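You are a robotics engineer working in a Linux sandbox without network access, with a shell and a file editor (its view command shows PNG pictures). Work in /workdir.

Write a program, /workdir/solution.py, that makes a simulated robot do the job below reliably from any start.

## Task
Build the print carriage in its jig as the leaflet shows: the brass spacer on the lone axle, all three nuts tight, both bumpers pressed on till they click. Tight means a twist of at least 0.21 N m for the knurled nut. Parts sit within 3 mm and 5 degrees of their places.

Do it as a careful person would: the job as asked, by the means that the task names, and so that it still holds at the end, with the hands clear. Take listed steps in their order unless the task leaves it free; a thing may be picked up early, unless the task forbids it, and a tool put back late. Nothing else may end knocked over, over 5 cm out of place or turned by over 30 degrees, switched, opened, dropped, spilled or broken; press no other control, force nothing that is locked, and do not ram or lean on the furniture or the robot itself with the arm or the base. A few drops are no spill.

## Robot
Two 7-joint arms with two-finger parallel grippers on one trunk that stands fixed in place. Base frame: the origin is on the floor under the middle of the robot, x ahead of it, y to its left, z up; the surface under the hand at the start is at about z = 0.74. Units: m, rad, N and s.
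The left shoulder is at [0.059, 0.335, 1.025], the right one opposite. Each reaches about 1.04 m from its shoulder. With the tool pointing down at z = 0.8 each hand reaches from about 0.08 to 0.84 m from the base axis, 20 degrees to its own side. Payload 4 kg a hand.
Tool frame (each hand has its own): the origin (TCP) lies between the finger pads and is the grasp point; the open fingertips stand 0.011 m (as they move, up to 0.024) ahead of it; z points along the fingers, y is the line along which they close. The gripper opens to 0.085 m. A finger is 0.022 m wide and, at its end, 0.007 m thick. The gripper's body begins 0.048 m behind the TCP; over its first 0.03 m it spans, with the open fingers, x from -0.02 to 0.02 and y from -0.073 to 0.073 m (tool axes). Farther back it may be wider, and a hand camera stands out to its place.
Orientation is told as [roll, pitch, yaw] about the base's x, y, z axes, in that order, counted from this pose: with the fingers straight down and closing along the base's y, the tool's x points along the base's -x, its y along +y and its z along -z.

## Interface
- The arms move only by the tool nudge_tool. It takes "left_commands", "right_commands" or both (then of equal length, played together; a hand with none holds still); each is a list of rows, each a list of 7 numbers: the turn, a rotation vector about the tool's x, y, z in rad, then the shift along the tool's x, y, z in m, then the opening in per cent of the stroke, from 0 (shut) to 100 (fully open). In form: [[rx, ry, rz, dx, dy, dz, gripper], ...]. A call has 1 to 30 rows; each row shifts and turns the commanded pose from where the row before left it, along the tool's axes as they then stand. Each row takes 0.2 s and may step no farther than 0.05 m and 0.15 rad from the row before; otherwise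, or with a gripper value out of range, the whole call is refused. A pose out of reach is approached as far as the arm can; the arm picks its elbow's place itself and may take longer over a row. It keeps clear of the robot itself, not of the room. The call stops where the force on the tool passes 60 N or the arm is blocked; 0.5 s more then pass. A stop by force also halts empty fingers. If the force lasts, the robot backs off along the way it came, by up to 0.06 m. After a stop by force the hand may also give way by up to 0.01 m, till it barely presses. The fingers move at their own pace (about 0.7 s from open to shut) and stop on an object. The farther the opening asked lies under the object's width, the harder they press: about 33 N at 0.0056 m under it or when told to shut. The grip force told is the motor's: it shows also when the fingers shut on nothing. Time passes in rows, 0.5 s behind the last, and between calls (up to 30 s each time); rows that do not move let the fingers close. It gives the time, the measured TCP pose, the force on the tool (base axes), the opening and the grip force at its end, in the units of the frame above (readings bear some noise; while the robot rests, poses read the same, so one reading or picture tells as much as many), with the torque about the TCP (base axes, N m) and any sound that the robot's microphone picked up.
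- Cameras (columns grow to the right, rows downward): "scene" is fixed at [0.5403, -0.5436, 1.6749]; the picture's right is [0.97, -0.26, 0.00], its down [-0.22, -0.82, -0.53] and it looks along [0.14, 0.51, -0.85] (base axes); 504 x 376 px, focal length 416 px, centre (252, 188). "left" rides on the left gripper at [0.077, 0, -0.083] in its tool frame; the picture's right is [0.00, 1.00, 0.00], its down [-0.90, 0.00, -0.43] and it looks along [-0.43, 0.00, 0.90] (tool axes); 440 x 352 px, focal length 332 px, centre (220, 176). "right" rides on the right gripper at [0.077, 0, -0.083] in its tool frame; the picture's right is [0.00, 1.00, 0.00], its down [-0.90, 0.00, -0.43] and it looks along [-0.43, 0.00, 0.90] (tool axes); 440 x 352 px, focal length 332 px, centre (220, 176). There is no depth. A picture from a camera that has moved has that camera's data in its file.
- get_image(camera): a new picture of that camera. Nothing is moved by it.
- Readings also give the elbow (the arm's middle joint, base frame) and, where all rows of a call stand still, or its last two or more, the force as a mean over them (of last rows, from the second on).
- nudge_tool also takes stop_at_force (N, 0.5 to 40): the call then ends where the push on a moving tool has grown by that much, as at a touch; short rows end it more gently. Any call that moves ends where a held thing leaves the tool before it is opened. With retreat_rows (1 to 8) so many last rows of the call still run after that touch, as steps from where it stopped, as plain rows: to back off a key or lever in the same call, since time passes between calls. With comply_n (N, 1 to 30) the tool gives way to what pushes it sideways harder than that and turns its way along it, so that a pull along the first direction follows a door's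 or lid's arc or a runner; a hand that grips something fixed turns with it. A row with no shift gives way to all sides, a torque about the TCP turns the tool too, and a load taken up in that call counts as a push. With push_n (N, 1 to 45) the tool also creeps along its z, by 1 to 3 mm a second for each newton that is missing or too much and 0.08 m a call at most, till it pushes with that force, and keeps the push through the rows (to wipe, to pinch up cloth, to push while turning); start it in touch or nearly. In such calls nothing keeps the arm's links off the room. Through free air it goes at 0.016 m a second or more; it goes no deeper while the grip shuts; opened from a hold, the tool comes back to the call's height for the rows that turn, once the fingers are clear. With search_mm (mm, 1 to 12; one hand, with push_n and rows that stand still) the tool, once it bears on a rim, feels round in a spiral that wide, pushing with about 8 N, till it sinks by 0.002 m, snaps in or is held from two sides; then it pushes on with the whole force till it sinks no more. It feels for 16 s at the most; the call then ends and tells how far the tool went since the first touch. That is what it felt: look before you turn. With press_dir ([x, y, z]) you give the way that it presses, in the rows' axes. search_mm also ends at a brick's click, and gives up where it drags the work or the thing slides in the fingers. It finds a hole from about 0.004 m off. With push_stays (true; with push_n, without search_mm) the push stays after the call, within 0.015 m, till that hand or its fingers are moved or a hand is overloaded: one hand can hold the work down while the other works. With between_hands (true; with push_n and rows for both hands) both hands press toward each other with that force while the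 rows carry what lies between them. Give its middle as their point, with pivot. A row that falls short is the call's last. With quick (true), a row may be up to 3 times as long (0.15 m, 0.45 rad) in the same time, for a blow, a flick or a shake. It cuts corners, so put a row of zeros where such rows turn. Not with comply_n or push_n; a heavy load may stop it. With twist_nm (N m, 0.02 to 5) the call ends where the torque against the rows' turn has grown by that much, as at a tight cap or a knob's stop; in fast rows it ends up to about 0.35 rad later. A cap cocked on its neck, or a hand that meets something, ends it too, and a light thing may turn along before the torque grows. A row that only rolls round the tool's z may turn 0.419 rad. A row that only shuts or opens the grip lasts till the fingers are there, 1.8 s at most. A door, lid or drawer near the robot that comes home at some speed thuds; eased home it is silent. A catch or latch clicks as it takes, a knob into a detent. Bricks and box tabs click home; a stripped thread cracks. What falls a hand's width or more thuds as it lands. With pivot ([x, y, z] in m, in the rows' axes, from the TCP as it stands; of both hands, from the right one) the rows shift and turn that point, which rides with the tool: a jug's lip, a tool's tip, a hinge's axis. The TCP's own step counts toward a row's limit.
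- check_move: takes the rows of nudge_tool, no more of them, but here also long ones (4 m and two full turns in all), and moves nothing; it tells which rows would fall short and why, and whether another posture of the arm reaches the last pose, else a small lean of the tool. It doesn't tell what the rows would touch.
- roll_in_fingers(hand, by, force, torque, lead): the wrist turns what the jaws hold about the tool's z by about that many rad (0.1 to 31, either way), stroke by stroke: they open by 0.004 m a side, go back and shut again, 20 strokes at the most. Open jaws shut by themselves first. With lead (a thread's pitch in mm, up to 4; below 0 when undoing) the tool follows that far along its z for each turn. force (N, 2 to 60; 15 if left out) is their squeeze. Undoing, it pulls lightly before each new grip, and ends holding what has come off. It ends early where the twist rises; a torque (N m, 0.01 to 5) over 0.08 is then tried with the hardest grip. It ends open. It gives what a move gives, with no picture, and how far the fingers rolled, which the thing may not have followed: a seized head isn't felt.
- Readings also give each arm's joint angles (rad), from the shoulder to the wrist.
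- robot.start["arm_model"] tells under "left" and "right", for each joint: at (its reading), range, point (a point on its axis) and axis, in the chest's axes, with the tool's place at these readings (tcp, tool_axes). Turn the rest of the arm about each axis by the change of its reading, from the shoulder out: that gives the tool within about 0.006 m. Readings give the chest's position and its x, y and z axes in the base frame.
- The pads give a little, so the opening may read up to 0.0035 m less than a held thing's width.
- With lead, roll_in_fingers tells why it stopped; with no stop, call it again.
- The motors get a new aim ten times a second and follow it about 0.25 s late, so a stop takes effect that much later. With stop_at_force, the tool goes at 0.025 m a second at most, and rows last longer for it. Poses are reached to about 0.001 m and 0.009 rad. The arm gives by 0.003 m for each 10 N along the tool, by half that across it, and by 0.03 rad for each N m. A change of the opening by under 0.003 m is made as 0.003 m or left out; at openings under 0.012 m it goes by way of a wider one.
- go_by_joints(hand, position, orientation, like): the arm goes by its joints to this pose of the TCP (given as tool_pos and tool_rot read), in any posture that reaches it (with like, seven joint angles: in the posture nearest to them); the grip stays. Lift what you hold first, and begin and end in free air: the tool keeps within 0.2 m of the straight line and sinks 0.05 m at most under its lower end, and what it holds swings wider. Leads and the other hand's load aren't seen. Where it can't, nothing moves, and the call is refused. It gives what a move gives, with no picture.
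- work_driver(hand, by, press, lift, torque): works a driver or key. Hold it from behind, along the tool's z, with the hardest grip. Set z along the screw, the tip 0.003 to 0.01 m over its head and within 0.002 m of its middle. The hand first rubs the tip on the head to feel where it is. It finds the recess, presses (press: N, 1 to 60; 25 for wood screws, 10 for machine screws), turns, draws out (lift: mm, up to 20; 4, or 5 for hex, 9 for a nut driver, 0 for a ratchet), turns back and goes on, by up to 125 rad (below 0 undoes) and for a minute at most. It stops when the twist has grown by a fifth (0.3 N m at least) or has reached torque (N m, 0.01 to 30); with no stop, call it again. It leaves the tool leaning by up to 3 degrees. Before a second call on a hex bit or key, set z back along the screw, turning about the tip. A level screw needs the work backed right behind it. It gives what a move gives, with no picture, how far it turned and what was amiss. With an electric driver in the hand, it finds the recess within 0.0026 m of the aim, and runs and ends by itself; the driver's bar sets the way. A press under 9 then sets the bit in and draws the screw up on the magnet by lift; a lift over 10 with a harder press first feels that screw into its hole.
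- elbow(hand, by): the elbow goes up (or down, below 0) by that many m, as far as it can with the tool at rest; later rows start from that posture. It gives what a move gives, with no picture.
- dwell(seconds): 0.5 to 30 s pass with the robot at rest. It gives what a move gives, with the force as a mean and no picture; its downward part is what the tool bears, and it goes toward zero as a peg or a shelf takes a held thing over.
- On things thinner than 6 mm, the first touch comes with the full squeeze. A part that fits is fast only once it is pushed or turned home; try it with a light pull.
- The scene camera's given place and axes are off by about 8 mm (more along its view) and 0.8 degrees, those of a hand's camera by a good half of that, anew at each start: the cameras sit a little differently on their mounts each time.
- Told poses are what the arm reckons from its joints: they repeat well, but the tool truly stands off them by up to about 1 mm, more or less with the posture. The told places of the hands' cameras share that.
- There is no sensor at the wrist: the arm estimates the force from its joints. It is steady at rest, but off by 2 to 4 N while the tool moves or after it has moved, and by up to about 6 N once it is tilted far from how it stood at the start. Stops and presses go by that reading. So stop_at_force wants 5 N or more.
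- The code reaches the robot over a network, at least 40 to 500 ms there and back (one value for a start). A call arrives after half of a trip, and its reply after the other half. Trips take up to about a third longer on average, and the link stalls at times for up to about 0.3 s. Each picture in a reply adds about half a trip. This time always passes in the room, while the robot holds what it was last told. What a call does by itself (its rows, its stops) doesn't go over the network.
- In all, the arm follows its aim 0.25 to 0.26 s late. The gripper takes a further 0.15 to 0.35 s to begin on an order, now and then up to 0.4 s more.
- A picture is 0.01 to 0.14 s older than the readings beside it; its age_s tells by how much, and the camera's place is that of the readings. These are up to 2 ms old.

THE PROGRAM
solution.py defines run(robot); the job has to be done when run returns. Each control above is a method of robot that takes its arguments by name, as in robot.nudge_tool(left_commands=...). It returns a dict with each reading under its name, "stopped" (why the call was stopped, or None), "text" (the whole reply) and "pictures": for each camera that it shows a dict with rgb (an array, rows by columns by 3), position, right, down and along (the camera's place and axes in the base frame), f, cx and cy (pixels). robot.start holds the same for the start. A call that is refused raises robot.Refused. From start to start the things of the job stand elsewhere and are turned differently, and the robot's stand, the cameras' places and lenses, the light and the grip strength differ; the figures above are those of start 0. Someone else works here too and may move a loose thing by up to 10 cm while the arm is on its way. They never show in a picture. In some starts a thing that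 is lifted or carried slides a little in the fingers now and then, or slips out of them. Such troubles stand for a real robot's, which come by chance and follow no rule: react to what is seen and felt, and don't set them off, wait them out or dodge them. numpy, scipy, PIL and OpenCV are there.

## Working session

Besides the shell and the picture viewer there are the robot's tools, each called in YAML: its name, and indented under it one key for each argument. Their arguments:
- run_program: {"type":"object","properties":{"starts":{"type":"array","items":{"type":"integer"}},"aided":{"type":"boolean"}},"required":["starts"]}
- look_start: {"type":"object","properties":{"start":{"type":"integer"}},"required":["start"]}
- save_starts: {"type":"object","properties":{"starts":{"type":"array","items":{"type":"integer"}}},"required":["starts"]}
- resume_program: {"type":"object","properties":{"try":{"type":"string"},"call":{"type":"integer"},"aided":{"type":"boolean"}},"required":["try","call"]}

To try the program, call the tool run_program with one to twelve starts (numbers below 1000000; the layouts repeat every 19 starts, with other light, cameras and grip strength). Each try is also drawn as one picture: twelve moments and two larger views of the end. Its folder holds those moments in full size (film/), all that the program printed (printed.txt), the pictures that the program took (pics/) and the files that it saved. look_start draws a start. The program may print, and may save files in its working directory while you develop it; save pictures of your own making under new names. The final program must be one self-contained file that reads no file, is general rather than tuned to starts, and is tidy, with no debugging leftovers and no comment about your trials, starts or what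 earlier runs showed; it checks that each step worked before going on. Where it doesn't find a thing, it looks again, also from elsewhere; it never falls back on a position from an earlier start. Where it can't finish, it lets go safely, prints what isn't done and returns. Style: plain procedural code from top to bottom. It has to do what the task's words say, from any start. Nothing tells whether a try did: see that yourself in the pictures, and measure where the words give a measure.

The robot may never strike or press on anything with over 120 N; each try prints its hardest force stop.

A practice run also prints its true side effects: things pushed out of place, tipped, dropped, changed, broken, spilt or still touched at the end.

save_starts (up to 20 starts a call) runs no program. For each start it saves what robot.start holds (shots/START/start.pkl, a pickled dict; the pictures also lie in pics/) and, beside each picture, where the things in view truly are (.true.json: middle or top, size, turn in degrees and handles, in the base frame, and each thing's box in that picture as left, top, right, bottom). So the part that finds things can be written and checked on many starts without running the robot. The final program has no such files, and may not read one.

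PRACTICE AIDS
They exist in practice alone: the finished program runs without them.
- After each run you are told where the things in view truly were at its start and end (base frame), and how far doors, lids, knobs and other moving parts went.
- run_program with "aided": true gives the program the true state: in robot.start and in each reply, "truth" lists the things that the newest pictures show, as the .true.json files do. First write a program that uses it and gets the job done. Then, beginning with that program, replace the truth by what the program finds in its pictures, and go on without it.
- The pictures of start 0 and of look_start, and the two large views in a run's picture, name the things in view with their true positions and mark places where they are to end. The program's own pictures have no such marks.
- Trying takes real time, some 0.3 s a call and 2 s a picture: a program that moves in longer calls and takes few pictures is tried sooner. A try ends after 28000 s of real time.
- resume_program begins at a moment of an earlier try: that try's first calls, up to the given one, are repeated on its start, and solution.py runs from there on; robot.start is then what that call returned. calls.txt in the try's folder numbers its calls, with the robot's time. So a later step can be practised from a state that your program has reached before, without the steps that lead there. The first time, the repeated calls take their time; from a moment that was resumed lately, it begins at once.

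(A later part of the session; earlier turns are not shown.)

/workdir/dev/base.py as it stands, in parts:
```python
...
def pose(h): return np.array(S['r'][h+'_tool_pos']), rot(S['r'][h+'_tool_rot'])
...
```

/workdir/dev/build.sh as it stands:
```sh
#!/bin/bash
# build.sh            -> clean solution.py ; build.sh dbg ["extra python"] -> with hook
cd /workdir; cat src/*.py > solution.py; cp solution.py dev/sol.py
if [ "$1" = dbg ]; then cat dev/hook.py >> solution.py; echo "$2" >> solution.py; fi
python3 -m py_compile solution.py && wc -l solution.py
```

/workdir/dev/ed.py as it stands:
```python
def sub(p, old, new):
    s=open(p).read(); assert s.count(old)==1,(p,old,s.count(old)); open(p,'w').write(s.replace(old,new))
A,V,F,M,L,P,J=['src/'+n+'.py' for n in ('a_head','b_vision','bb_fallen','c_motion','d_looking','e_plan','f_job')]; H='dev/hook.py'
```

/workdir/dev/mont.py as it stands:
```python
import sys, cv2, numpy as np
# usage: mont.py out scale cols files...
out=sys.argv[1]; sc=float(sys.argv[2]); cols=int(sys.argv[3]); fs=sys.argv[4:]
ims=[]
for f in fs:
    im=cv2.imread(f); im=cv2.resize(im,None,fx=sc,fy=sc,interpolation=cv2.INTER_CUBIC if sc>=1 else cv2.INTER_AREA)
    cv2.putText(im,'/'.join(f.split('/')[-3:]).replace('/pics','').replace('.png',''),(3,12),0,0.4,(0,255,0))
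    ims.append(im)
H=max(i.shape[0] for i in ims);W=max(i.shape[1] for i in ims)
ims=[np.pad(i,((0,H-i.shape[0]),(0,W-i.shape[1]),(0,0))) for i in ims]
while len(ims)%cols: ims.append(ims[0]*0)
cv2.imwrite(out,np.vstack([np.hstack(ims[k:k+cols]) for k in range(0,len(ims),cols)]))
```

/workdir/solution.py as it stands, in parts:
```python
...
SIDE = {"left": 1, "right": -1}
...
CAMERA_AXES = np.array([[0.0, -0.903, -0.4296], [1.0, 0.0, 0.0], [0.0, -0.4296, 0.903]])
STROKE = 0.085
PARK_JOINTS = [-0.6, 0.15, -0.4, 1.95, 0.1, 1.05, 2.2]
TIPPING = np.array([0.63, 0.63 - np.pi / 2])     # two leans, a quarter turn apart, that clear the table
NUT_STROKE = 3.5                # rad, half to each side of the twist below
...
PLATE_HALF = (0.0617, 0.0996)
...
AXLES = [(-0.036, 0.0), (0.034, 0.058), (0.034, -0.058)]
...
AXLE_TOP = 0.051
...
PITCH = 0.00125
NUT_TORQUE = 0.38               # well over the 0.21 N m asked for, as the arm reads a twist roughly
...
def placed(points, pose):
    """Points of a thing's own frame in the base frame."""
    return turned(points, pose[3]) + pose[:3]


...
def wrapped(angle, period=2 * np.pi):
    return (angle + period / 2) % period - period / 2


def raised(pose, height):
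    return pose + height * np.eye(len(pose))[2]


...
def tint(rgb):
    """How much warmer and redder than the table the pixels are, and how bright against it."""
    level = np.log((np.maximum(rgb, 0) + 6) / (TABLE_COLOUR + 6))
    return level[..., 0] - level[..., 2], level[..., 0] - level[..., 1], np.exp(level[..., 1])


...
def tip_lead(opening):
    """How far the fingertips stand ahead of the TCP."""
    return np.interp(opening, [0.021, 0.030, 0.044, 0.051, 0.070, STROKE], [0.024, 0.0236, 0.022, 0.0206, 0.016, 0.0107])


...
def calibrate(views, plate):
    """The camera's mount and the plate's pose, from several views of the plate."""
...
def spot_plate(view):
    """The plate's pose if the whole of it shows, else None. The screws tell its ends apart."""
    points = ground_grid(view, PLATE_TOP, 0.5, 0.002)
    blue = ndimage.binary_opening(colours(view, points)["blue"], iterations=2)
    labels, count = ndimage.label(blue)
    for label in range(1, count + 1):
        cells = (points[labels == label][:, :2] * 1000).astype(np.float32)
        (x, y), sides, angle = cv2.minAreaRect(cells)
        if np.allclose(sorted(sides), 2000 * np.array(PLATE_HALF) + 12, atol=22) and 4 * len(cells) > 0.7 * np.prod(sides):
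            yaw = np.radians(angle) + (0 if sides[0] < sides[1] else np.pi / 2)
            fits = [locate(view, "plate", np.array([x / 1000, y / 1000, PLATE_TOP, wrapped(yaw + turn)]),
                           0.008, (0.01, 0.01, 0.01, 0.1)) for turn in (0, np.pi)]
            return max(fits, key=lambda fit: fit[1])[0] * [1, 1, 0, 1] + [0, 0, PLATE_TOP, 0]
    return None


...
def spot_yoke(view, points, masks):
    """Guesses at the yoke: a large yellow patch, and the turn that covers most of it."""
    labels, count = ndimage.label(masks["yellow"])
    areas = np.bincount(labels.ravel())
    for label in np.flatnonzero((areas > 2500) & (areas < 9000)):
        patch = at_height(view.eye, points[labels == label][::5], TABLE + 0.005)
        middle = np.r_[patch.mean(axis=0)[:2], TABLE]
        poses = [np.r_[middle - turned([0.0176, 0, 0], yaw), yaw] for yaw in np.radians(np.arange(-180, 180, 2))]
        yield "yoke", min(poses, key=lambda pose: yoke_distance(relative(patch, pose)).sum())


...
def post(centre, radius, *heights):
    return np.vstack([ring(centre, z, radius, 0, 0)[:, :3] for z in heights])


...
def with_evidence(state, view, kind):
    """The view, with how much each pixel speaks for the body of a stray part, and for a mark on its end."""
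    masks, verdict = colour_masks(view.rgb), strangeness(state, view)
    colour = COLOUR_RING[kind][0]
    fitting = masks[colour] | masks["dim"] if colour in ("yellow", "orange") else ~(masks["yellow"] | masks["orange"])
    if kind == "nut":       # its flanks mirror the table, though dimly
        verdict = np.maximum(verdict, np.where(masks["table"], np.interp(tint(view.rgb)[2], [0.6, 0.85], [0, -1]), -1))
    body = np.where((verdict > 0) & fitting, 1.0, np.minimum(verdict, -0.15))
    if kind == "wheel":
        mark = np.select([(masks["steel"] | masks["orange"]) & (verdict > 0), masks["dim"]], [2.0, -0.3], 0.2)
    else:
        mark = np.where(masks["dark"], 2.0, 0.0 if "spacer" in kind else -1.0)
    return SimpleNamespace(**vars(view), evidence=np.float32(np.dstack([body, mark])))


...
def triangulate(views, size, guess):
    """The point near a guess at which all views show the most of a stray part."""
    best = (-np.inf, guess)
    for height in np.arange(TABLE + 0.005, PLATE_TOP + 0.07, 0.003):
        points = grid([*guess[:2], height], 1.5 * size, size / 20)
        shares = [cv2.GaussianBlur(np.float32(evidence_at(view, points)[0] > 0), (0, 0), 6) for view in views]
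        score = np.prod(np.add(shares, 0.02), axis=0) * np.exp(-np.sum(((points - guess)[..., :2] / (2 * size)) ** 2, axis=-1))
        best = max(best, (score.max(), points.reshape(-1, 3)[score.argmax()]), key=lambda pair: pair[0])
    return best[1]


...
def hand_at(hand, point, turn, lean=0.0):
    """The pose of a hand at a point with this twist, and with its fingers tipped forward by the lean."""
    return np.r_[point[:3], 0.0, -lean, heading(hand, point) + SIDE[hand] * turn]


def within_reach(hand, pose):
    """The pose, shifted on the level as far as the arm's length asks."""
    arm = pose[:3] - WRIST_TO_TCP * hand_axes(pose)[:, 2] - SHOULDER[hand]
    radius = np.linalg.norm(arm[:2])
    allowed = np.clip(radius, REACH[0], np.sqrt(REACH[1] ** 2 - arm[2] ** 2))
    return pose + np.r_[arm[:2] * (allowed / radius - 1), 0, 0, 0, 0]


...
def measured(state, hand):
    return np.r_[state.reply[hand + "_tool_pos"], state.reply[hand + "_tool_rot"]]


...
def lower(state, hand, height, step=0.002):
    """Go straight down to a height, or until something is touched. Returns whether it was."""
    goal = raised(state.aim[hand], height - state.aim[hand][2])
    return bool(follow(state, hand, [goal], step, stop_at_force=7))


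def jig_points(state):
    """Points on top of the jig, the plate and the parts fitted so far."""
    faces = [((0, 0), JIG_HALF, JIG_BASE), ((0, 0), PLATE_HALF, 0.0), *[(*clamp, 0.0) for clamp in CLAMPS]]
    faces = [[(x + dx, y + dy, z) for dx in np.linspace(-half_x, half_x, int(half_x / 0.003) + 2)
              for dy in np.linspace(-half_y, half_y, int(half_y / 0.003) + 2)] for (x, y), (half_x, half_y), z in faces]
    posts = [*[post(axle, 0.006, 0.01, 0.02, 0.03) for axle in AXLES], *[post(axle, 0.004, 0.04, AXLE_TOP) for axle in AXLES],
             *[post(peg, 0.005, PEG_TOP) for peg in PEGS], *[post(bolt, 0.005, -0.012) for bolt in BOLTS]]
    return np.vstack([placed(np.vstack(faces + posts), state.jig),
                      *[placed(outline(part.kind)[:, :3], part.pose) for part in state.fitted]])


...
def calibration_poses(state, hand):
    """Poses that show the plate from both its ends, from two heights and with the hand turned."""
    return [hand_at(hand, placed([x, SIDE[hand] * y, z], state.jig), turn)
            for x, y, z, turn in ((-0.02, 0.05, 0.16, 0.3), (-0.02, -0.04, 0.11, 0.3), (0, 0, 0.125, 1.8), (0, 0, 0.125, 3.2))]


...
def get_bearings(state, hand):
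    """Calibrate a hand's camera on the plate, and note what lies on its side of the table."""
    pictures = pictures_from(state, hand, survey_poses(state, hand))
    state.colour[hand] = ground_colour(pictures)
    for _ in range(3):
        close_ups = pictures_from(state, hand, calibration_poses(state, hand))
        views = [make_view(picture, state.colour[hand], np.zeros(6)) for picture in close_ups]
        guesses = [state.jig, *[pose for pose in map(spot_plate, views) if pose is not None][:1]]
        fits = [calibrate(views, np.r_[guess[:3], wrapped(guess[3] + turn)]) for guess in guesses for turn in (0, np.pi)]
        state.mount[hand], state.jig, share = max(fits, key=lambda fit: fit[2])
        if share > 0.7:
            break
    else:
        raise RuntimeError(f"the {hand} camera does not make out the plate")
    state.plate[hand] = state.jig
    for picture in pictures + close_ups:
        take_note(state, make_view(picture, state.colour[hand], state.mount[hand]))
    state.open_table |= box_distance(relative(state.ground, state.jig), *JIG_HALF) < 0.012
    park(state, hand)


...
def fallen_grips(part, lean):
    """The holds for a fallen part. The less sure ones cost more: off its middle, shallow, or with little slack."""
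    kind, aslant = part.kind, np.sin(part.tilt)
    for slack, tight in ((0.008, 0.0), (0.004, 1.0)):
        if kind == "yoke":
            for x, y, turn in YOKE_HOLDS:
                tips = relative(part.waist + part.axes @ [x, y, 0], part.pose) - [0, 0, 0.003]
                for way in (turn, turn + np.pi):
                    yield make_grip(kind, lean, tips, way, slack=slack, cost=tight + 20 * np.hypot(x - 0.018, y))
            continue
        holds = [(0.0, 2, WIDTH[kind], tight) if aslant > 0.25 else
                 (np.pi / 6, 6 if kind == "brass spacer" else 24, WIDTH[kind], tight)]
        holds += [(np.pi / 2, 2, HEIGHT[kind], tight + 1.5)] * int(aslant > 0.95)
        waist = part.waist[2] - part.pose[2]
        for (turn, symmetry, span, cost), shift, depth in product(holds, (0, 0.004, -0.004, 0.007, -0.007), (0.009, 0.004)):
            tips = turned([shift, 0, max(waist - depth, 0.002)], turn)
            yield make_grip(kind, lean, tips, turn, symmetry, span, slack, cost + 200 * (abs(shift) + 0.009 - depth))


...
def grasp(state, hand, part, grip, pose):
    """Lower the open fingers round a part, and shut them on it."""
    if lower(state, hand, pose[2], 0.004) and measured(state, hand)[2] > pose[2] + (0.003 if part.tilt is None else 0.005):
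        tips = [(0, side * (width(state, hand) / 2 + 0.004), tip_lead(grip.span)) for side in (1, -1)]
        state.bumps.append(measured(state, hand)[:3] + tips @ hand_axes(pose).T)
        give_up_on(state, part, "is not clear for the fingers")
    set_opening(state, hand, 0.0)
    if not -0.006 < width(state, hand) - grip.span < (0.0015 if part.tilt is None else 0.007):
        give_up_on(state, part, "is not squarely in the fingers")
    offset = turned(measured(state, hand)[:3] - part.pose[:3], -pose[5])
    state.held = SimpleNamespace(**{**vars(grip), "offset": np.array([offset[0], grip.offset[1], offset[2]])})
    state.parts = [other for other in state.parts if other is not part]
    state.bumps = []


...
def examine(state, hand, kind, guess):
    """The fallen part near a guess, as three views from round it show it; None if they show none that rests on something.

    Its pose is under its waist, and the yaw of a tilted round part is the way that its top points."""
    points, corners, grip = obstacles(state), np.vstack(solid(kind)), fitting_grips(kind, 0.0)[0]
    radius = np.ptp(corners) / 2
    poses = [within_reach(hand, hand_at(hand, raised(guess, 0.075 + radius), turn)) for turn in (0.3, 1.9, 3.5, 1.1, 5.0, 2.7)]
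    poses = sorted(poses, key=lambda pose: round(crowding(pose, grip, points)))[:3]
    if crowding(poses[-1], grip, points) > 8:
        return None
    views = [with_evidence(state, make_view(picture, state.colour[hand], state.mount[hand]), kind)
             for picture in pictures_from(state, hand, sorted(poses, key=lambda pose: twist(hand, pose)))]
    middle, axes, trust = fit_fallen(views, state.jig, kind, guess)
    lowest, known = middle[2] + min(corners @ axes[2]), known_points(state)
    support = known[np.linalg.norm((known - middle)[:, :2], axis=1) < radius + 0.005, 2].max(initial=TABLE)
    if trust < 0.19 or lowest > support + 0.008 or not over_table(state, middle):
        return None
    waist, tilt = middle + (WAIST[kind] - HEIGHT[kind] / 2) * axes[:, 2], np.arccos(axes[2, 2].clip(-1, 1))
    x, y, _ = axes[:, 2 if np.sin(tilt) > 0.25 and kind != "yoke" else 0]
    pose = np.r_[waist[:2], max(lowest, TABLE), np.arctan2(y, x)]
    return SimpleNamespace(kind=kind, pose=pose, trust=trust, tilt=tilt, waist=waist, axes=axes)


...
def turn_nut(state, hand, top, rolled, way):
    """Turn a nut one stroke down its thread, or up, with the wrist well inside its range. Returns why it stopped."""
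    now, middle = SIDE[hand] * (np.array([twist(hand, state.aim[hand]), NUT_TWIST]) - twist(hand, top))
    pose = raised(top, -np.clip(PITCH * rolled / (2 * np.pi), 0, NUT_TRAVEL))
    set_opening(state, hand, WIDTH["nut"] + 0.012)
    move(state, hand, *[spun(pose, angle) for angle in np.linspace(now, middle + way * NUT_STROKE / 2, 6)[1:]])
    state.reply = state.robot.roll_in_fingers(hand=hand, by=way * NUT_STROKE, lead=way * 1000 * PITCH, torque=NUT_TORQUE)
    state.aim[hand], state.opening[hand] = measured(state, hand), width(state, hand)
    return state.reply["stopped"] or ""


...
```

```bash
cd /workdir && export OMP_NUM_THREADS=1 && python3 - <<'E'
import sys; sys.path.insert(0,'dev')
from ed import *
sub(F,'''        verdict = np.maximum(verdict, np.where(masks["table"], np.interp(tint(view.rgb)[2], [0.6, 0.85], [0, -1]), -1))
''','''        verdict *= np.where(masks["table"] & (verdict < 0), np.interp(tint(view.rgb)[2], [0.6, 0.85], [0, 1]), 1)
''')
sub(V,'''    return np.interp(opening, [0.021, 0.030, 0.044, 0.051, 0.070, STROKE], [0.024, 0.0236, 0.022, 0.0206, 0.016, 0.0107])
''','''    return np.interp(opening, *np.transpose(TIP_LEADS))
''')
sub(A,'''STROKE = 0.085
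''','''STROKE = 0.085
TIP_LEADS = [(0.021, 0.024), (0.030, 0.0236), (0.044, 0.022), (0.051, 0.0206), (0.070, 0.016), (STROKE, 0.0107)]
''')
sub(V,'''        if np.allclose(sorted(sides), 2000 * np.array(PLATE_HALF) + 12, atol=22) and 4 * len(cells) > 0.7 * np.prod(sides):
''','''        whole = np.allclose(sorted(sides), 2000 * np.array(PLATE_HALF) + 12, atol=22)
        if whole and 4 * len(cells) > 0.7 * np.prod(sides):
''')
sub(V,'''    labels, count = ndimage.label(masks["yellow"])
''','''    labels, _ = ndimage.label(masks["yellow"])
''')
sub(F,'''        score = np.prod(np.add(shares, 0.02), axis=0) * np.exp(-np.sum(((points - guess)[..., :2] / (2 * size)) ** 2, axis=-1))
''','''        nearness = np.exp(-np.sum(((points - guess)[..., :2] / (2 * size)) ** 2, axis=-1))
        score = np.prod(np.add(shares, 0.02), axis=0) * nearness
''')
sub(M,'''    posts = [*[post(axle, 0.006, 0.01, 0.02, 0.03) for axle in AXLES], *[post(axle, 0.004, 0.04, AXLE_TOP) for axle in AXLES],
''','''    posts = [*[post(axle, 0.006, 0.01, 0.02, 0.03) for axle in AXLES],
             *[post(axle, 0.004, 0.04, AXLE_TOP) for axle in AXLES],
''')
sub(L,'''    return [hand_at(hand, placed([x, SIDE[hand] * y, z], state.jig), turn)
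            for x, y, z, turn in ((-0.02, 0.05, 0.16, 0.3), (-0.02, -0.04, 0.11, 0.3), (0, 0, 0.125, 1.8), (0, 0, 0.125, 3.2))]
''','''    stations = [(-0.02, 0.05, 0.16, 0.3), (-0.02, -0.04, 0.11, 0.3), (0, 0, 0.125, 1.8), (0, 0, 0.125, 3.2)]
    return [hand_at(hand, placed([x, SIDE[hand] * y, z], state.jig), turn) for x, y, z, turn in stations]
''')
sub(L,'''        fits = [calibrate(views, np.r_[guess[:3], wrapped(guess[3] + turn)]) for guess in guesses for turn in (0, np.pi)]
''','''        fits = [calibrate(views, np.r_[guess[:3], wrapped(guess[3] + turn)])
                for guess, turn in product(guesses, (0, np.pi))]
''')
sub(P,'''        for (turn, symmetry, span, cost), shift, depth in product(holds, (0, 0.004, -0.004, 0.007, -0.007), (0.009, 0.004)):
''','''        shifts, depths = (0, 0.004, -0.004, 0.007, -0.007), (0.009, 0.004)
        for (turn, symmetry, span, cost), shift, depth in product(holds, shifts, depths):
''')
sub(J,'''    if lower(state, hand, pose[2], 0.004) and measured(state, hand)[2] > pose[2] + (0.003 if part.tilt is None else 0.005):
''','''    short, wide = (0.003, 0.0015) if part.tilt is None else (0.005, 0.007)
    if lower(state, hand, pose[2], 0.004) and measured(state, hand)[2] > pose[2] + short:
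''')
sub(J,'''< (0.0015 if part.tilt is None else 0.007):
''','''< wide:
''')
sub(J,'''    """The fallen part near a guess, as three views from round it show it; None if they show none that rests on something.

''','''    """The fallen part near a guess, as three views from round it show it; None if none is seen to rest there.

''')
sub(J,'''    poses = [within_reach(hand, hand_at(hand, raised(guess, 0.075 + radius), turn)) for turn in (0.3, 1.9, 3.5, 1.1, 5.0, 2.7)]
''','''    poses = [within_reach(hand, hand_at(hand, raised(guess, 0.075 + radius), turn))
             for turn in (0.3, 1.9, 3.5, 1.1, 5.0, 2.7)]
''')
sub(J,'''    state.reply = state.robot.roll_in_fingers(hand=hand, by=way * NUT_STROKE, lead=way * 1000 * PITCH, torque=NUT_TORQUE)
''','''    state.reply = state.robot.roll_in_fingers(hand=hand, by=way * NUT_STROKE, lead=way * 1000 * PITCH,
                                              torque=NUT_TORQUE)
''')
E
dev/build.sh && awk 'length > 120 {print FILENAME": "FNR": "length}' src/*.py; python3 dev/t_all.py soft3 && python3 dev/t_all.py cmp soft2 soft3; grep -n -i "start [0-9]\|trial\|debug\|truth\|open(" solution.py
```

```text
1582 solution.py
128
brass spacer soft2    n 14 tilt>20: 0 xy>3mm: 0 med xy 0.8 med z -0.4 trust<.19: 0 med 0.86
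brass spacer soft3    n 14 tilt>20: 0 xy>3mm: 0 med xy 0.8 med z -0.4 trust<.19: 0 med 0.86
bumper       soft2    n 29 tilt>20: 0 xy>3mm: 0 med xy 0.6 med z -0.1 trust<.19: 0 med 0.92
bumper       soft3    n 29 tilt>20: 0 xy>3mm: 0 med xy 0.6 med z -0.1 trust<.19: 0 med 0.92
nut          soft2    n 30 tilt>20: 3 xy>3mm: 1 med xy 1.0 med z -0.9 trust<.19: 0 med 0.62
nut          soft3    n 30 tilt>20: 3 xy>3mm: 1 med xy 1.0 med z -0.9 trust<.19: 0 med 0.62
round spacer soft2    n 18 tilt>20: 0 xy>3mm: 0 med xy 0.9 med z -0.1 trust<.19: 0 med 0.57
round spacer soft3    n 18 tilt>20: 0 xy>3mm: 0 med xy 0.9 med z -0.1 trust<.19: 0 med 0.57
wheel        soft2    n 19 tilt>20: 0 xy>3mm: 0 med xy 1.3 med z -0.8 trust<.19: 0 med 0.70
wheel        soft3    n 19 tilt>20: 0 xy>3mm: 0 med xy 1.3 med z -0.8 trust<.19: 0 med 0.70
yoke         soft2    n 18 tilt>20: 1 xy>3mm: 6 med xy 2.7 med z -0.8 trust<.19: 0 med 0.95
yoke         soft3    n 18 tilt>20: 1 xy>3mm: 6 med xy 2.7 med z -0.8 trust<.19: 0 med 0.95
```

run_program:
  starts: [127,128,129,130,131,132,133,134,135,136,137,138]

```text
start 127: the program ran to its end; ended at 1117 s after 427 calls; force stops 0; side effects: none; picture: runs/029_start127/film.png
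truly, at the start (base frame, m): round wheel spacer middle [0.726, 0.13, 0.746], turned -77.0 degrees; guide wheel middle [0.409, 0.398, 0.747], turned -44.0 degrees; round wheel spacer middle [0.512, 0.306, 0.746], turned 30.0 degrees; guide wheel middle [0.708, 0.242, 0.747], turned 97.0 degrees; hex wheel spacer middle [0.567, 0.353, 0.746], turned -108.0 degrees; guide wheel middle [0.68, 0.412, 0.747], turned 87.0 degrees; wheel yoke middle [0.429, -0.011, 0.745], turned 1.0 degrees; knurled nut middle [0.616, -0.389, 0.749], turned -38.0 degrees; knurled nut middle [0.523, -0.259, 0.749], turned -82.0 degrees; knurled nut middle [0.606, -0.12, 0.749], turned 22.0 degrees; end bumper middle [0.475, -0.198, 0.75], turned -8.0 degrees; end bumper middle [0.585, -0.183, 0.75], turned 0.0 degrees; carriage plate middle [0.59, 0.08, 0.783], turned -90.0 degrees
truly, at the end (base frame, m): guide wheel middle [0.625, 0.138, 0.783], turned 155.0 degrees; guide wheel middle [0.554, 0.08, 0.783], turned 79.0 degrees; guide wheel middle [0.624, 0.022, 0.783], turned 64.0 degrees; wheel yoke middle [0.589, 0.08, 0.8], turned -90.0 degrees; knurled nut middle [0.624, 0.022, 0.814], turned -10.0 degrees; knurled nut middle [0.554, 0.08, 0.814], turned -66.0 degrees; knurled nut middle [0.624, 0.138, 0.814], turned 31.0 degrees; end bumper middle [0.554, 0.002, 0.774], turned 17.0 degrees; end bumper middle [0.554, 0.158, 0.774], turned 15.0 degrees; carriage plate middle [0.59, 0.08, 0.783], turned -90.0 degrees; leaflet middle [0.888, 0.03, 0.873], turned -95.0 degrees
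Trying again: the brass spacer is not between the fingers.
The carriage is built.

start 128: the program ran to its end; ended at 1462 s after 579 calls; force stops 0; side effects: none; picture: runs/029_start128/film.png
truly, at the start (base frame, m): round wheel spacer middle [0.713, 0.472, 0.746], turned 103.0 degrees; guide wheel middle [0.547, 0.382, 0.747], turned 49.0 degrees; round wheel spacer middle [0.489, 0.272, 0.746], turned -87.0 degrees; guide wheel middle [0.768, 0.268, 0.747], turned 4.0 degrees; hex wheel spacer middle [0.505, 0.206, 0.746], turned 105.0 degrees; guide wheel middle [0.62, 0.272, 0.747], turned 97.0 degrees; wheel yoke middle [0.73, -0.292, 0.745], turned 46.0 degrees; knurled nut middle [0.485, -0.066, 0.749], turned 178.0 degrees; knurled nut middle [0.779, 0.073, 0.749], turned 51.0 degrees; knurled nut middle [0.576, -0.163, 0.749], turned 18.0 degrees; end bumper middle [0.448, -0.227, 0.75], turned -168.0 degrees; end bumper middle [0.497, 0.11, 0.75], turned 107.0 degrees; carriage plate middle [0.64, 0.08, 0.783], turned -90.0 degrees
truly, at the end (base frame, m): guide wheel middle [0.675, 0.022, 0.783], turned -33.0 degrees; guide wheel middle [0.604, 0.08, 0.783], turned -11.0 degrees; guide wheel middle [0.674, 0.139, 0.783], turned 66.0 degrees; wheel yoke middle [0.638, 0.08, 0.8], turned -90.0 degrees; knurled nut middle [0.604, 0.08, 0.814], turned 168.0 degrees; knurled nut middle [0.674, 0.138, 0.814], turned 26.0 degrees; knurled nut middle [0.674, 0.022, 0.814], turned 6.0 degrees; end bumper middle [0.604, 0.002, 0.774], turned 166.0 degrees; end bumper middle [0.604, 0.158, 0.774], turned 107.0 degrees; carriage plate middle [0.64, 0.08, 0.783], turned -90.0 degrees; leaflet middle [0.999, 0.071, 0.873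], turned -90.0 degrees
Trying again: the left hand was stopped on its way: stopped in row 3 (left hand): the held thing left the tool; the commanded pose is now the measured one.
Trying again: the right hand was stopped on its way: stopped in row 13 (right hand): the held thing left the tool; the commanded pose is now the measured one.
Trying again: the bumper is no longer where it was seen.
Trying again: the bumper is not squarely in the fingers.
Trying again: the bumper is no longer where it was seen.
Trying again: the yoke is not between the fingers.
Trying again: the right hand was stopped on its way: stopped in row 10 (right hand): the held thing left the tool; the commanded pose is now the measured one.
The carriage is built.

start 129: the program ran to its end; ended at 1401 s after 502 calls; force stops 0; side effects: none; picture: runs/029_start129/film.png
truly, at the start (base frame, m): round wheel spacer middle [0.482, 0.336, 0.746], turned -150.0 degrees; guide wheel middle [0.681, 0.39, 0.747], turned 129.0 degrees; round wheel spacer middle [0.499, 0.182, 0.746], turned -160.0 degrees; guide wheel middle [0.498, 0.067, 0.747], turned 179.0 degrees; hex wheel spacer middle [0.662, 0.211, 0.746], turned 9.0 degrees; guide wheel middle [0.625, 0.293, 0.747], turned -47.0 degrees; wheel yoke middle [0.712, -0.2, 0.745], turned -11.0 degrees; knurled nut middle [0.551, -0.106, 0.749], turned 111.0 degrees; knurled nut middle [0.461, 0.125, 0.749], turned -97.0 degrees; knurled nut middle [0.612, -0.382, 0.749], turned 110.0 degrees; end bumper middle [0.565, -0.296, 0.75], turned 176.0 degrees; end bumper middle [0.542, -0.23, 0.75], turned 51.0 degrees; carriage plate middle [0.64, 0.03, 0.783], turned -90.0 degrees
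truly, at the end (base frame, m): guide wheel middle [0.674, 0.088, 0.783], turned 99.0 degrees; guide wheel middle [0.674, -0.028, 0.783], turned -166.0 degrees; guide wheel middle [0.604, 0.03, 0.783], turned -122.0 degrees; wheel yoke middle [0.638, 0.03, 0.8], turned -90.0 degrees; knurled nut middle [0.674, -0.028, 0.814], turned -112.0 degrees; knurled nut middle [0.674, 0.088, 0.814], turned 105.0 degrees; knurled nut middle [0.604, 0.03, 0.814], turned 138.0 degrees; end bumper middle [0.604, 0.108, 0.774], turned -154.0 degrees; end bumper middle [0.604, -0.048, 0.774], turned 66.0 degrees; carriage plate middle [0.64, 0.03, 0.783], turned -90.0 degrees; leaflet middle [0.966, 0.044, 0.873], turned -96.0 degrees
Trying again: the left hand was stopped on its way: stopped in row 7 (left hand): the held thing left the tool; the commanded pose is now the measured one.
Trying again: the round spacer is not between the fingers.
Trying again: the left hand was stopped on its way: stopped in row 6 (left hand): the held thing left the tool; the commanded pose is now the measured one.
Trying again: the right hand was stopped on its way: stopped in row 5 (right hand): the held thing left the tool; the commanded pose is now the measured one.
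The carriage is built.

start 130: the program ran to its end; ended at 1188 s after 459 calls; force stops 0; side effects: none; picture: runs/029_start130/film.png
truly, at the start (base frame, m): round wheel spacer middle [0.626, 0.158, 0.746], turned 153.0 degrees; guide wheel middle [0.321, 0.094, 0.747], turned 113.0 degrees; round wheel spacer middle [0.357, 0.326, 0.746], turned -38.0 degrees; guide wheel middle [0.466, 0.555, 0.747], turned 158.0 degrees; hex wheel spacer middle [0.458, 0.396, 0.746], turned -179.0 degrees; guide wheel middle [0.528, 0.373, 0.747], turned -56.0 degrees; wheel yoke middle [0.528, -0.264, 0.745], turned 2.0 degrees; knurled nut middle [0.62, 0.229, 0.749], turned -130.0 degrees; knurled nut middle [0.404, -0.051, 0.749], turned 39.0 degrees; knurled nut middle [0.601, -0.067, 0.749], turned -52.0 degrees; end bumper middle [0.298, -0.03, 0.75], turned -152.0 degrees; end bumper middle [0.663, -0.148, 0.75], turned 179.0 degrees; carriage plate middle [0.49, 0.13, 0.783], turned -90.0 degrees; leaflet middle [0.808, 0.219, 0.873], turned -101.0 degrees
truly, at the end (base frame, m): guide wheel middle [0.455, 0.13, 0.783], turned 68.0 degrees; guide wheel middle [0.524, 0.071, 0.783], turned 109.0 degrees; guide wheel middle [0.524, 0.187, 0.783], turned -88.0 degrees; wheel yoke middle [0.488, 0.13, 0.8], turned -90.0 degrees; knurled nut middle [0.524, 0.188, 0.814], turned -162.0 degrees; knurled nut middle [0.454, 0.13, 0.814], turned 58.0 degrees; knurled nut middle [0.524, 0.072, 0.814], turned -53.0 degrees; end bumper middle [0.454, 0.208, 0.774], turned 44.0 degrees; end bumper middle [0.454, 0.052, 0.774], turned -176.0 degrees; carriage plate middle [0.49, 0.13, 0.783], turned -90.0 degrees; leaflet middle [0.808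, 0.219, 0.873], turned -101.0 degrees
Trying again: the left hand was stopped on its way: stopped in row 3 (left hand): the held thing left the tool; the commanded pose is now the measured one.
The carriage is built.

start 131: the program ran to its end; ended at 1078 s after 408 calls; force stops 0; side effects: none; picture: runs/029_start131/film.png
truly, at the start (base frame, m): round wheel spacer middle [0.38, 0.394, 0.746], turned 178.0 degrees; guide wheel middle [0.646, 0.237, 0.747], turned -152.0 degrees; round wheel spacer middle [0.36, 0.105, 0.746], turned -80.0 degrees; guide wheel middle [0.495, 0.382, 0.747], turned 37.0 degrees; hex wheel spacer middle [0.471, 0.445, 0.746], turned 32.0 degrees; guide wheel middle [0.318, 0.236, 0.747], turned 120.0 degrees; wheel yoke middle [0.458, -0.151, 0.745], turned 71.0 degrees; knurled nut middle [0.312, 0.039, 0.749], turned 95.0 degrees; knurled nut middle [0.31, -0.067, 0.749], turned 6.0 degrees; knurled nut middle [0.329, -0.255, 0.749], turned 104.0 degrees; end bumper middle [0.672, 0.137, 0.75], turned 22.0 degrees; end bumper middle [0.345, -0.178, 0.75], turned 150.0 degrees; carriage plate middle [0.49, 0.13, 0.783], turned -90.0 degrees; leaflet middle [0.848, 0.174, 0.873], turned -98.0 degrees
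truly, at the end (base frame, m): guide wheel middle [0.454, 0.129, 0.783], turned -160.0 degrees; guide wheel middle [0.524, 0.071, 0.783], turned 4.0 degrees; guide wheel middle [0.525, 0.187, 0.783], turned 73.0 degrees; wheel yoke middle [0.488, 0.13, 0.8], turned -90.0 degrees; knurled nut middle [0.454, 0.13, 0.814], turned -54.0 degrees; knurled nut middle [0.524, 0.188, 0.814], turned 175.0 degrees; knurled nut middle [0.524, 0.072, 0.814], turned 143.0 degrees; end bumper middle [0.454, 0.208, 0.774], turned 21.0 degrees; end bumper middle [0.454, 0.052, 0.774], turned 165.0 degrees; carriage plate middle [0.49, 0.13, 0.783], turned -90.0 degrees; leaflet middle [0.848, 0.174, 0.873], turned -98.0 degrees
The carriage is built.

start 132: the program ran to its end; ended at 1146 s after 427 calls; force stops 0; side effects: none; picture: runs/029_start132/film.png
truly, at the start (base frame, m): round wheel spacer middle [0.516, 0.377, 0.746], turned -136.0 degrees; guide wheel middle [0.455, 0.259, 0.747], turned 143.0 degrees; round wheel spacer middle [0.614, 0.208, 0.746], turned 149.0 degrees; guide wheel middle [0.424, 0.114, 0.747], turned -152.0 degrees; hex wheel spacer middle [0.458, 0.474, 0.746], turned -101.0 degrees; guide wheel middle [0.722, 0.247, 0.747], turned -27.0 degrees; wheel yoke middle [0.51, -0.205, 0.745], turned 80.0 degrees; knurled nut middle [0.392, -0.086, 0.749], turned -155.0 degrees; knurled nut middle [0.747, -0.209, 0.749], turned -82.0 degrees; knurled nut middle [0.411, -0.204, 0.749], turned 171.0 degrees; end bumper middle [0.614, -0.181, 0.75], turned -7.0 degrees; end bumper middle [0.665, -0.239, 0.75], turned -159.0 degrees; carriage plate middle [0.59, 0.03, 0.783], turned -90.0 degrees; leaflet middle [0.907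, 0.089, 0.873], turned -94.0 degrees
truly, at the end (base frame, m): guide wheel middle [0.624, 0.088, 0.783], turned 126.0 degrees; guide wheel middle [0.554, 0.03, 0.783], turned 145.0 degrees; guide wheel middle [0.623, -0.028, 0.783], turned -56.0 degrees; wheel yoke middle [0.588, 0.03, 0.8], turned -89.0 degrees; knurled nut middle [0.624, -0.028, 0.814], turned 5.0 degrees; knurled nut middle [0.624, 0.088, 0.814], turned -74.0 degrees; knurled nut middle [0.554, 0.03, 0.814], turned -36.0 degrees; end bumper middle [0.554, 0.108, 0.774], turned 24.0 degrees; end bumper middle [0.554, -0.048, 0.774], turned -143.0 degrees; carriage plate middle [0.59, 0.03, 0.783], turned -90.0 degrees; leaflet middle [0.907, 0.089, 0.873], turned -94.0 degrees
Trying again: the round spacer is not between the fingers.
The carriage is built.

start 133: the program ran to its end; ended at 1296 s after 478 calls; force stops 0; side effects: none; picture: runs/029_start133/film.png
truly, at the start (base frame, m): round wheel spacer middle [0.598, 0.277, 0.746], turned -155.0 degrees; guide wheel middle [0.748, 0.269, 0.747], turned 178.0 degrees; round wheel spacer middle [0.483, 0.271, 0.746], turned -159.0 degrees; guide wheel middle [0.475, 0.174, 0.747], turned -142.0 degrees; hex wheel spacer middle [0.624, 0.396, 0.746], turned -141.0 degrees; guide wheel middle [0.739, 0.147, 0.747], turned 34.0 degrees; wheel yoke middle [0.615, -0.295, 0.745], turned 50.0 degrees; knurled nut middle [0.766, -0.017, 0.749], turned 80.0 degrees; knurled nut middle [0.533, 0.017, 0.749], turned -54.0 degrees; knurled nut middle [0.876, -0.289, 0.749], turned 56.0 degrees; end bumper middle [0.456, -0.119, 0.75], turned -20.0 degrees; end bumper middle [0.506, -0.061, 0.75], turned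 -159.0 degrees; carriage plate middle [0.64, -0.02, 0.783], turned -90.0 degrees
truly, at the end (base frame, m): guide wheel middle [0.673, -0.078, 0.783], turned 140.0 degrees; guide wheel middle [0.604, -0.02, 0.783], turned 162.0 degrees; guide wheel middle [0.674, 0.038, 0.783], turned 15.0 degrees; wheel yoke middle [0.639, -0.021, 0.8], turned -90.0 degrees; knurled nut middle [0.604, -0.02, 0.814], turned 60.0 degrees; knurled nut middle [0.674, 0.038, 0.814], turned -66.0 degrees; knurled nut middle [0.674, -0.078, 0.814], turned 61.0 degrees; end bumper middle [0.604, 0.058, 0.774], turned 147.0 degrees; end bumper middle [0.604, -0.098, 0.774], turned -174.0 degrees; carriage plate middle [0.64, -0.02, 0.783], turned -90.0 degrees; leaflet middle [0.961, 0.029, 0.873], turned -80.0 degrees
Trying again: the round spacer is no longer where it was seen.
Trying again: the wheel is not between the fingers.
The carriage is built.

start 134: the program ran to its end; ended at 1227 s after 424 calls; force stops 0; side effects: none; picture: runs/029_start134/film.png
truly, at the start (base frame, m): round wheel spacer middle [0.505, 0.421, 0.746], turned 8.0 degrees; guide wheel middle [0.519, 0.28, 0.747], turned 102.0 degrees; round wheel spacer middle [0.588, 0.335, 0.746], turned -96.0 degrees; guide wheel middle [0.422, 0.098, 0.747], turned -135.0 degrees; hex wheel spacer middle [0.448, 0.284, 0.746], turned -48.0 degrees; guide wheel middle [0.726, 0.135, 0.747], turned 175.0 degrees; wheel yoke middle [0.775, -0.21, 0.745], turned 108.0 degrees; knurled nut middle [0.467, -0.061, 0.749], turned -41.0 degrees; knurled nut middle [0.415, -0.2, 0.749], turned 38.0 degrees; knurled nut middle [0.717, -0.038, 0.749], turned -78.0 degrees; end bumper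 middle [0.723, 0.034, 0.75], turned 166.0 degrees; end bumper middle [0.448, -0.368, 0.75], turned -86.0 degrees; carriage plate middle [0.59, 0.08, 0.783], turned -90.0 degrees
truly, at the end (base frame, m): guide wheel middle [0.625, 0.022, 0.783], turned 87.0 degrees; guide wheel middle [0.554, 0.08, 0.783], turned 174.0 degrees; guide wheel middle [0.624, 0.138, 0.783], turned 175.0 degrees; wheel yoke middle [0.589, 0.081, 0.8], turned -90.0 degrees; knurled nut middle [0.624, 0.138, 0.814], turned -30.0 degrees; knurled nut middle [0.554, 0.08, 0.814], turned 80.0 degrees; knurled nut middle [0.624, 0.022, 0.814], turned -74.0 degrees; end bumper middle [0.555, 0.158, 0.774], turned 165.0 degrees; end bumper middle [0.554, 0.002, 0.774], turned -41.0 degrees; carriage plate middle [0.59, 0.08, 0.783], turned -90.0 degrees; leaflet middle [0.928, 0.132, 0.873], turned -73.0 degrees
The carriage is built.

start 135: the program ran to its end; ended at 1161 s after 442 calls; force stops 0; side effects: none; picture: runs/029_start135/film.png
truly, at the start (base frame, m): round wheel spacer middle [0.293, 0.2, 0.746], turned -144.0 degrees; guide wheel middle [0.618, 0.315, 0.747], turned 17.0 degrees; round wheel spacer middle [0.403, 0.347, 0.746], turned -66.0 degrees; guide wheel middle [0.32, 0.068, 0.747], turned -80.0 degrees; hex wheel spacer middle [0.369, 0.297, 0.746], turned 107.0 degrees; guide wheel middle [0.461, 0.253, 0.747], turned 140.0 degrees; wheel yoke middle [0.61, -0.16, 0.745], turned 75.0 degrees; knurled nut middle [0.64, -0.019, 0.749], turned 102.0 degrees; knurled nut middle [0.307, -0.01, 0.749], turned -16.0 degrees; knurled nut middle [0.343, -0.184, 0.749], turned -27.0 degrees; end bumper middle [0.407, -0.28, 0.75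], turned -56.0 degrees; end bumper middle [0.375, -0.132, 0.75], turned 0.0 degrees; carriage plate middle [0.49, 0.08, 0.783], turned -90.0 degrees
truly, at the end (base frame, m): guide wheel middle [0.524, 0.138, 0.783], turned 1.0 degrees; guide wheel middle [0.523, 0.022, 0.783], turned -151.0 degrees; guide wheel middle [0.454, 0.08, 0.783], turned 39.0 degrees; wheel yoke middle [0.488, 0.08, 0.8], turned -90.0 degrees; knurled nut middle [0.524, 0.138, 0.814], turned 88.0 degrees; knurled nut middle [0.454, 0.08, 0.814], turned 160.0 degrees; knurled nut middle [0.524, 0.022, 0.814], turned -29.0 degrees; end bumper middle [0.454, 0.158, 0.774], turned -15.0 degrees; end bumper middle [0.454, 0.002, 0.774], turned 0.0 degrees; carriage plate middle [0.49, 0.08, 0.783], turned -90.0 degrees; leaflet middle [0.837, 0.057, 0.873], turned -86.0 degrees
Trying again: the round spacer is not between the fingers.
Trying again: the left hand was stopped on its way: stopped in row 3 (left hand): the held thing left the tool; the commanded pose is now the measured one.
The carriage is built.

start 136: the program ran to its end; ended at 1105 s after 429 calls; force stops 0; side effects: none; picture: runs/029_start136/film.png
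truly, at the start (base frame, m): round wheel spacer middle [0.697, 0.044, 0.746], turned -98.0 degrees; guide wheel middle [0.41, 0.172, 0.747], turned 115.0 degrees; round wheel spacer middle [0.643, 0.21, 0.746], turned -23.0 degrees; guide wheel middle [0.534, 0.31, 0.747], turned 26.0 degrees; hex wheel spacer middle [0.494, 0.236, 0.746], turned -177.0 degrees; guide wheel middle [0.696, 0.126, 0.747], turned 125.0 degrees; wheel yoke middle [0.67, -0.362, 0.745], turned 94.0 degrees; knurled nut middle [0.439, -0.096, 0.749], turned 110.0 degrees; knurled nut middle [0.474, -0.234, 0.749], turned -61.0 degrees; knurled nut middle [0.52, -0.377, 0.749], turned -70.0 degrees; end bumper middle [0.54, -0.191, 0.75], turned -102.0 degrees; end bumper middle [0.736, -0.045, 0.75], turned -88.0 degrees; carriage plate middle [0.59, -0.02, 0.783], turned -90.0 degrees
truly, at the end (base frame, m): guide wheel middle [0.624, -0.078, 0.783], turned 68.0 degrees; guide wheel middle [0.625, 0.038, 0.783], turned -1.0 degrees; guide wheel middle [0.554, -0.02, 0.783], turned 100.0 degrees; wheel yoke middle [0.589, -0.02, 0.8], turned -90.0 degrees; knurled nut middle [0.624, -0.078, 0.814], turned 95.0 degrees; knurled nut middle [0.554, -0.02, 0.814], turned -48.0 degrees; knurled nut middle [0.624, 0.038, 0.814], turned -40.0 degrees; end bumper middle [0.554, 0.058, 0.774], turned -12.0 degrees; end bumper middle [0.554, -0.098, 0.774], turned -88.0 degrees; carriage plate middle [0.59, -0.02, 0.783], turned -90.0 degrees; leaflet middle [0.921, -0.022, 0.873], turned -100.0 degrees
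Trying again: the left hand was stopped on its way: stopped in row 9 (left hand): the held thing left the tool; the commanded pose is now the measured one.
The carriage is built.

start 137: the program ran to its end; ended at 1118 s after 427 calls; force stops 0; side effects: none; picture: runs/029_start137/film.png
truly, at the start (base frame, m): round wheel spacer middle [0.696, 0.181, 0.746], turned -76.0 degrees; guide wheel middle [0.65, 0.302, 0.747], turned 7.0 degrees; round wheel spacer middle [0.421, 0.053, 0.746], turned 140.0 degrees; guide wheel middle [0.633, 0.175, 0.747], turned 74.0 degrees; hex wheel spacer middle [0.503, 0.246, 0.746], turned 62.0 degrees; guide wheel middle [0.522, 0.16, 0.747], turned 157.0 degrees; wheel yoke middle [0.686, -0.295, 0.745], turned 38.0 degrees; knurled nut middle [0.743, -0.035, 0.749], turned 121.0 degrees; knurled nut middle [0.404, -0.428, 0.749], turned -19.0 degrees; knurled nut middle [0.545, -0.439, 0.749], turned 19.0 degrees; end bumper middle [0.431, -0.038, 0.75], turned -92.0 degrees; end bumper middle [0.763, -0.101, 0.75], turned -90.0 degrees; carriage plate middle [0.59, -0.02, 0.783], turned -90.0 degrees
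truly, at the end (base frame, m): guide wheel middle [0.624, 0.038, 0.783], turned -9.0 degrees; guide wheel middle [0.624, -0.078, 0.783], turned 57.0 degrees; guide wheel middle [0.554, -0.02, 0.783], turned 71.0 degrees; wheel yoke middle [0.589, -0.02, 0.8], turned -90.0 degrees; knurled nut middle [0.624, 0.038, 0.814], turned 120.0 degrees; knurled nut middle [0.554, -0.02, 0.814], turned 137.0 degrees; knurled nut middle [0.624, -0.078, 0.814], turned 47.0 degrees; end bumper middle [0.554, 0.058, 0.774], turned -61.0 degrees; end bumper middle [0.554, -0.098, 0.774], turned -91.0 degrees; carriage plate middle [0.59, -0.02, 0.783], turned -90.0 degrees; leaflet middle [0.954, 0.004, 0.873], turned -96.0 degrees
The carriage is built.

start 138: the program ran to its end; ended at 1111 s after 426 calls; force stops 0; side effects: none; picture: runs/029_start138/film.png
truly, at the start (base frame, m): round wheel spacer middle [0.281, -0.103, 0.746], turned -55.0 degrees; guide wheel middle [0.638, 0.178, 0.747], turned 7.0 degrees; round wheel spacer middle [0.565, 0.224, 0.746], turned -15.0 degrees; guide wheel middle [0.43, 0.234, 0.747], turned -157.0 degrees; hex wheel spacer middle [0.317, 0.129, 0.746], turned 161.0 degrees; guide wheel middle [0.379, 0.412, 0.747], turned -76.0 degrees; wheel yoke middle [0.356, -0.305, 0.745], turned 14.0 degrees; knurled nut middle [0.638, -0.029, 0.749], turned -104.0 degrees; knurled nut middle [0.327, 0.01, 0.749], turned -50.0 degrees; knurled nut middle [0.381, -0.129, 0.749], turned -135.0 degrees; end bumper middle [0.329, -0.05, 0.75], turned -64.0 degrees; end bumper middle [0.654, -0.082, 0.75], turned -165.0 degrees; carriage plate middle [0.49, 0.03, 0.783], turned -90.0 degrees
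truly, at the end (base frame, m): guide wheel middle [0.524, -0.028, 0.783], turned -19.0 degrees; guide wheel middle [0.454, 0.03, 0.783], turned 177.0 degrees; guide wheel middle [0.524, 0.088, 0.783], turned -110.0 degrees; wheel yoke middle [0.488, 0.031, 0.8], turned -90.0 degrees; knurled nut middle [0.524, 0.088, 0.814], turned -105.0 degrees; knurled nut middle [0.454, 0.03, 0.814], turned -52.0 degrees; knurled nut middle [0.524, -0.028, 0.814], turned -139.0 degrees; end bumper middle [0.454, -0.048, 0.774], turned -50.0 degrees; end bumper middle [0.454, 0.108, 0.774], turned -150.0 degrees; carriage plate middle [0.49, 0.03, 0.783], turned -90.0 degrees; leaflet middle [0.787, -0.041, 0.873], turned -92.0 degrees
Trying again: the round spacer is not between the fingers.
The carriage is built.
```

```bash
cd /workdir; cmp solution.py runs/029_start127/solution.py && echo same_file; ls runs/029_start128 runs/029_start128/film; head -c 700 runs/029_start128/calls.txt; echo; grep -n roll_in runs/029_start128/calls.txt | tail -2 | cut -c1-400; cat dev/lastpics.py; cat dev/nutstat.py | head -30
```

```text
same_file
runs/029_start128:
calls.txt
film
film.png
pics
printed.txt
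solution.py

runs/029_start128/film:
00_0s.png
01_44s.png
02_99s.png
03_148s.png
04_231s.png
05_329s.png
06_506s.png
07_696s.png
08_867s.png
09_1026s.png
10_1273s.png
11_1462s.png
1 2.5 s go_by_joints
2 5.3 s go_by_joints
3 6.6 s nudge_tool
4 7.7 s nudge_tool
5 9.7 s nudge_tool
6 9.9 s get_image
7 12.2 s nudge_tool
8 12.4 s get_image
9 14.5 s nudge_tool
10 14.7 s get_image
11 16.9 s nudge_tool
12 17.2 s get_image
13 19.5 s nudge_tool
14 19.8 s get_image
15 21.6 s nudge_tool
16 21.9 s get_image
17 24.1 s nudge_tool
18 24.3 s get_image
19 26.0 s nudge_tool
20 26.2 s get_image
21 29.7 s nudge_tool
22 30.0 s get_image
23 33.3 s nudge_tool
24 33.5 s get_image
25 43.6 s nudge_tool
26 45.1 s go_by_joints
27 47.1 s nudge_tool
28 47.3 s get_image
29 49.5 s nudge_tool
30 49.8 s get_image
31 52.0 s nudge_tool
32 52.2 s get_image
33 54.5 s nudge_tool
34 54.7 s get_image
35 57.1 s
568:568 1422.6 s roll_in_fingers
571:571 1447.3 s roll_in_fingers
import sys,glob,subprocess
fs=[sorted(glob.glob(f'{r}/pics/*_right.png'),key=lambda f:int(f.split('/')[-1].split('_')[0]))[-1] for r in sorted(glob.glob(f'runs/{sys.argv[1]}*'))]
subprocess.run(['python3','dev/mont.py','/tmp/m.png','0.8','4',*fs])
import re,sys,glob
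for f in sorted(sum([glob.glob(f'runs/{a}*/log.txt') for a in sys.argv[1:]],[])):
    L=open(f).read().splitlines(); kind=None
    for i,l in enumerate(L):
        if ' STEP ' in l: kind=l.split('STEP ')[1].split(' [')[0]
        if 'BRING_OVER' in l and kind=='nut':
            g=eval(re.search(r'\[.*?\]',l).group())
            out=[]
            j=i+1
            while j<len(L) and 'roll_' not in L[j] and j<i+16:
                m=re.search(r"\. nudge \w (\d+) (\{.*?\})? ?(\[.*?\]) (\[.*?\]) F (\[.*?\]) w (\S+)",L[j])
                if m and m.group(2):
                    p=eval(m.group(3)); F=eval(m.group(5))
                    out.append(f"{'P' if 'push' in m.group(2) else 'L'} {1000*(p[0]-g[0]):.1f},{1000*(p[1]-g[1]):.1f},{1000*(p[2]-g[2]):.1f} Fz{F[2]} w{m.group(6)}"+('' if 'stopped' in L[j] else ' nostop'))
                if 'heard' in L[j]: out.append(L[j].split('heard')[1][:10])
                j+=1
            rolled=0;n=0
            while j<len(L) and 'SEEN_SEATED' not in L[j] and 'PRINT' not in L[j]:
                m=re.search(r'fingers rolled: (\S+)',L[j])
                if m: rolled+=float(m.group(1)); n+=1; z=eval(re.search(r'\} (\[.*?\])',L[j]).group(1))[2]
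                j+=1
            print(f.split('/')[1], l.split()[3][0], f'lean {g[4]}', ' | '.join(out), f'rolled {rolled:.1f} n{n} z {1000*(z-g[2]):.1f}', L[j][12:60] if j<len(L) and 'PRINT' in L[j] else '')
```

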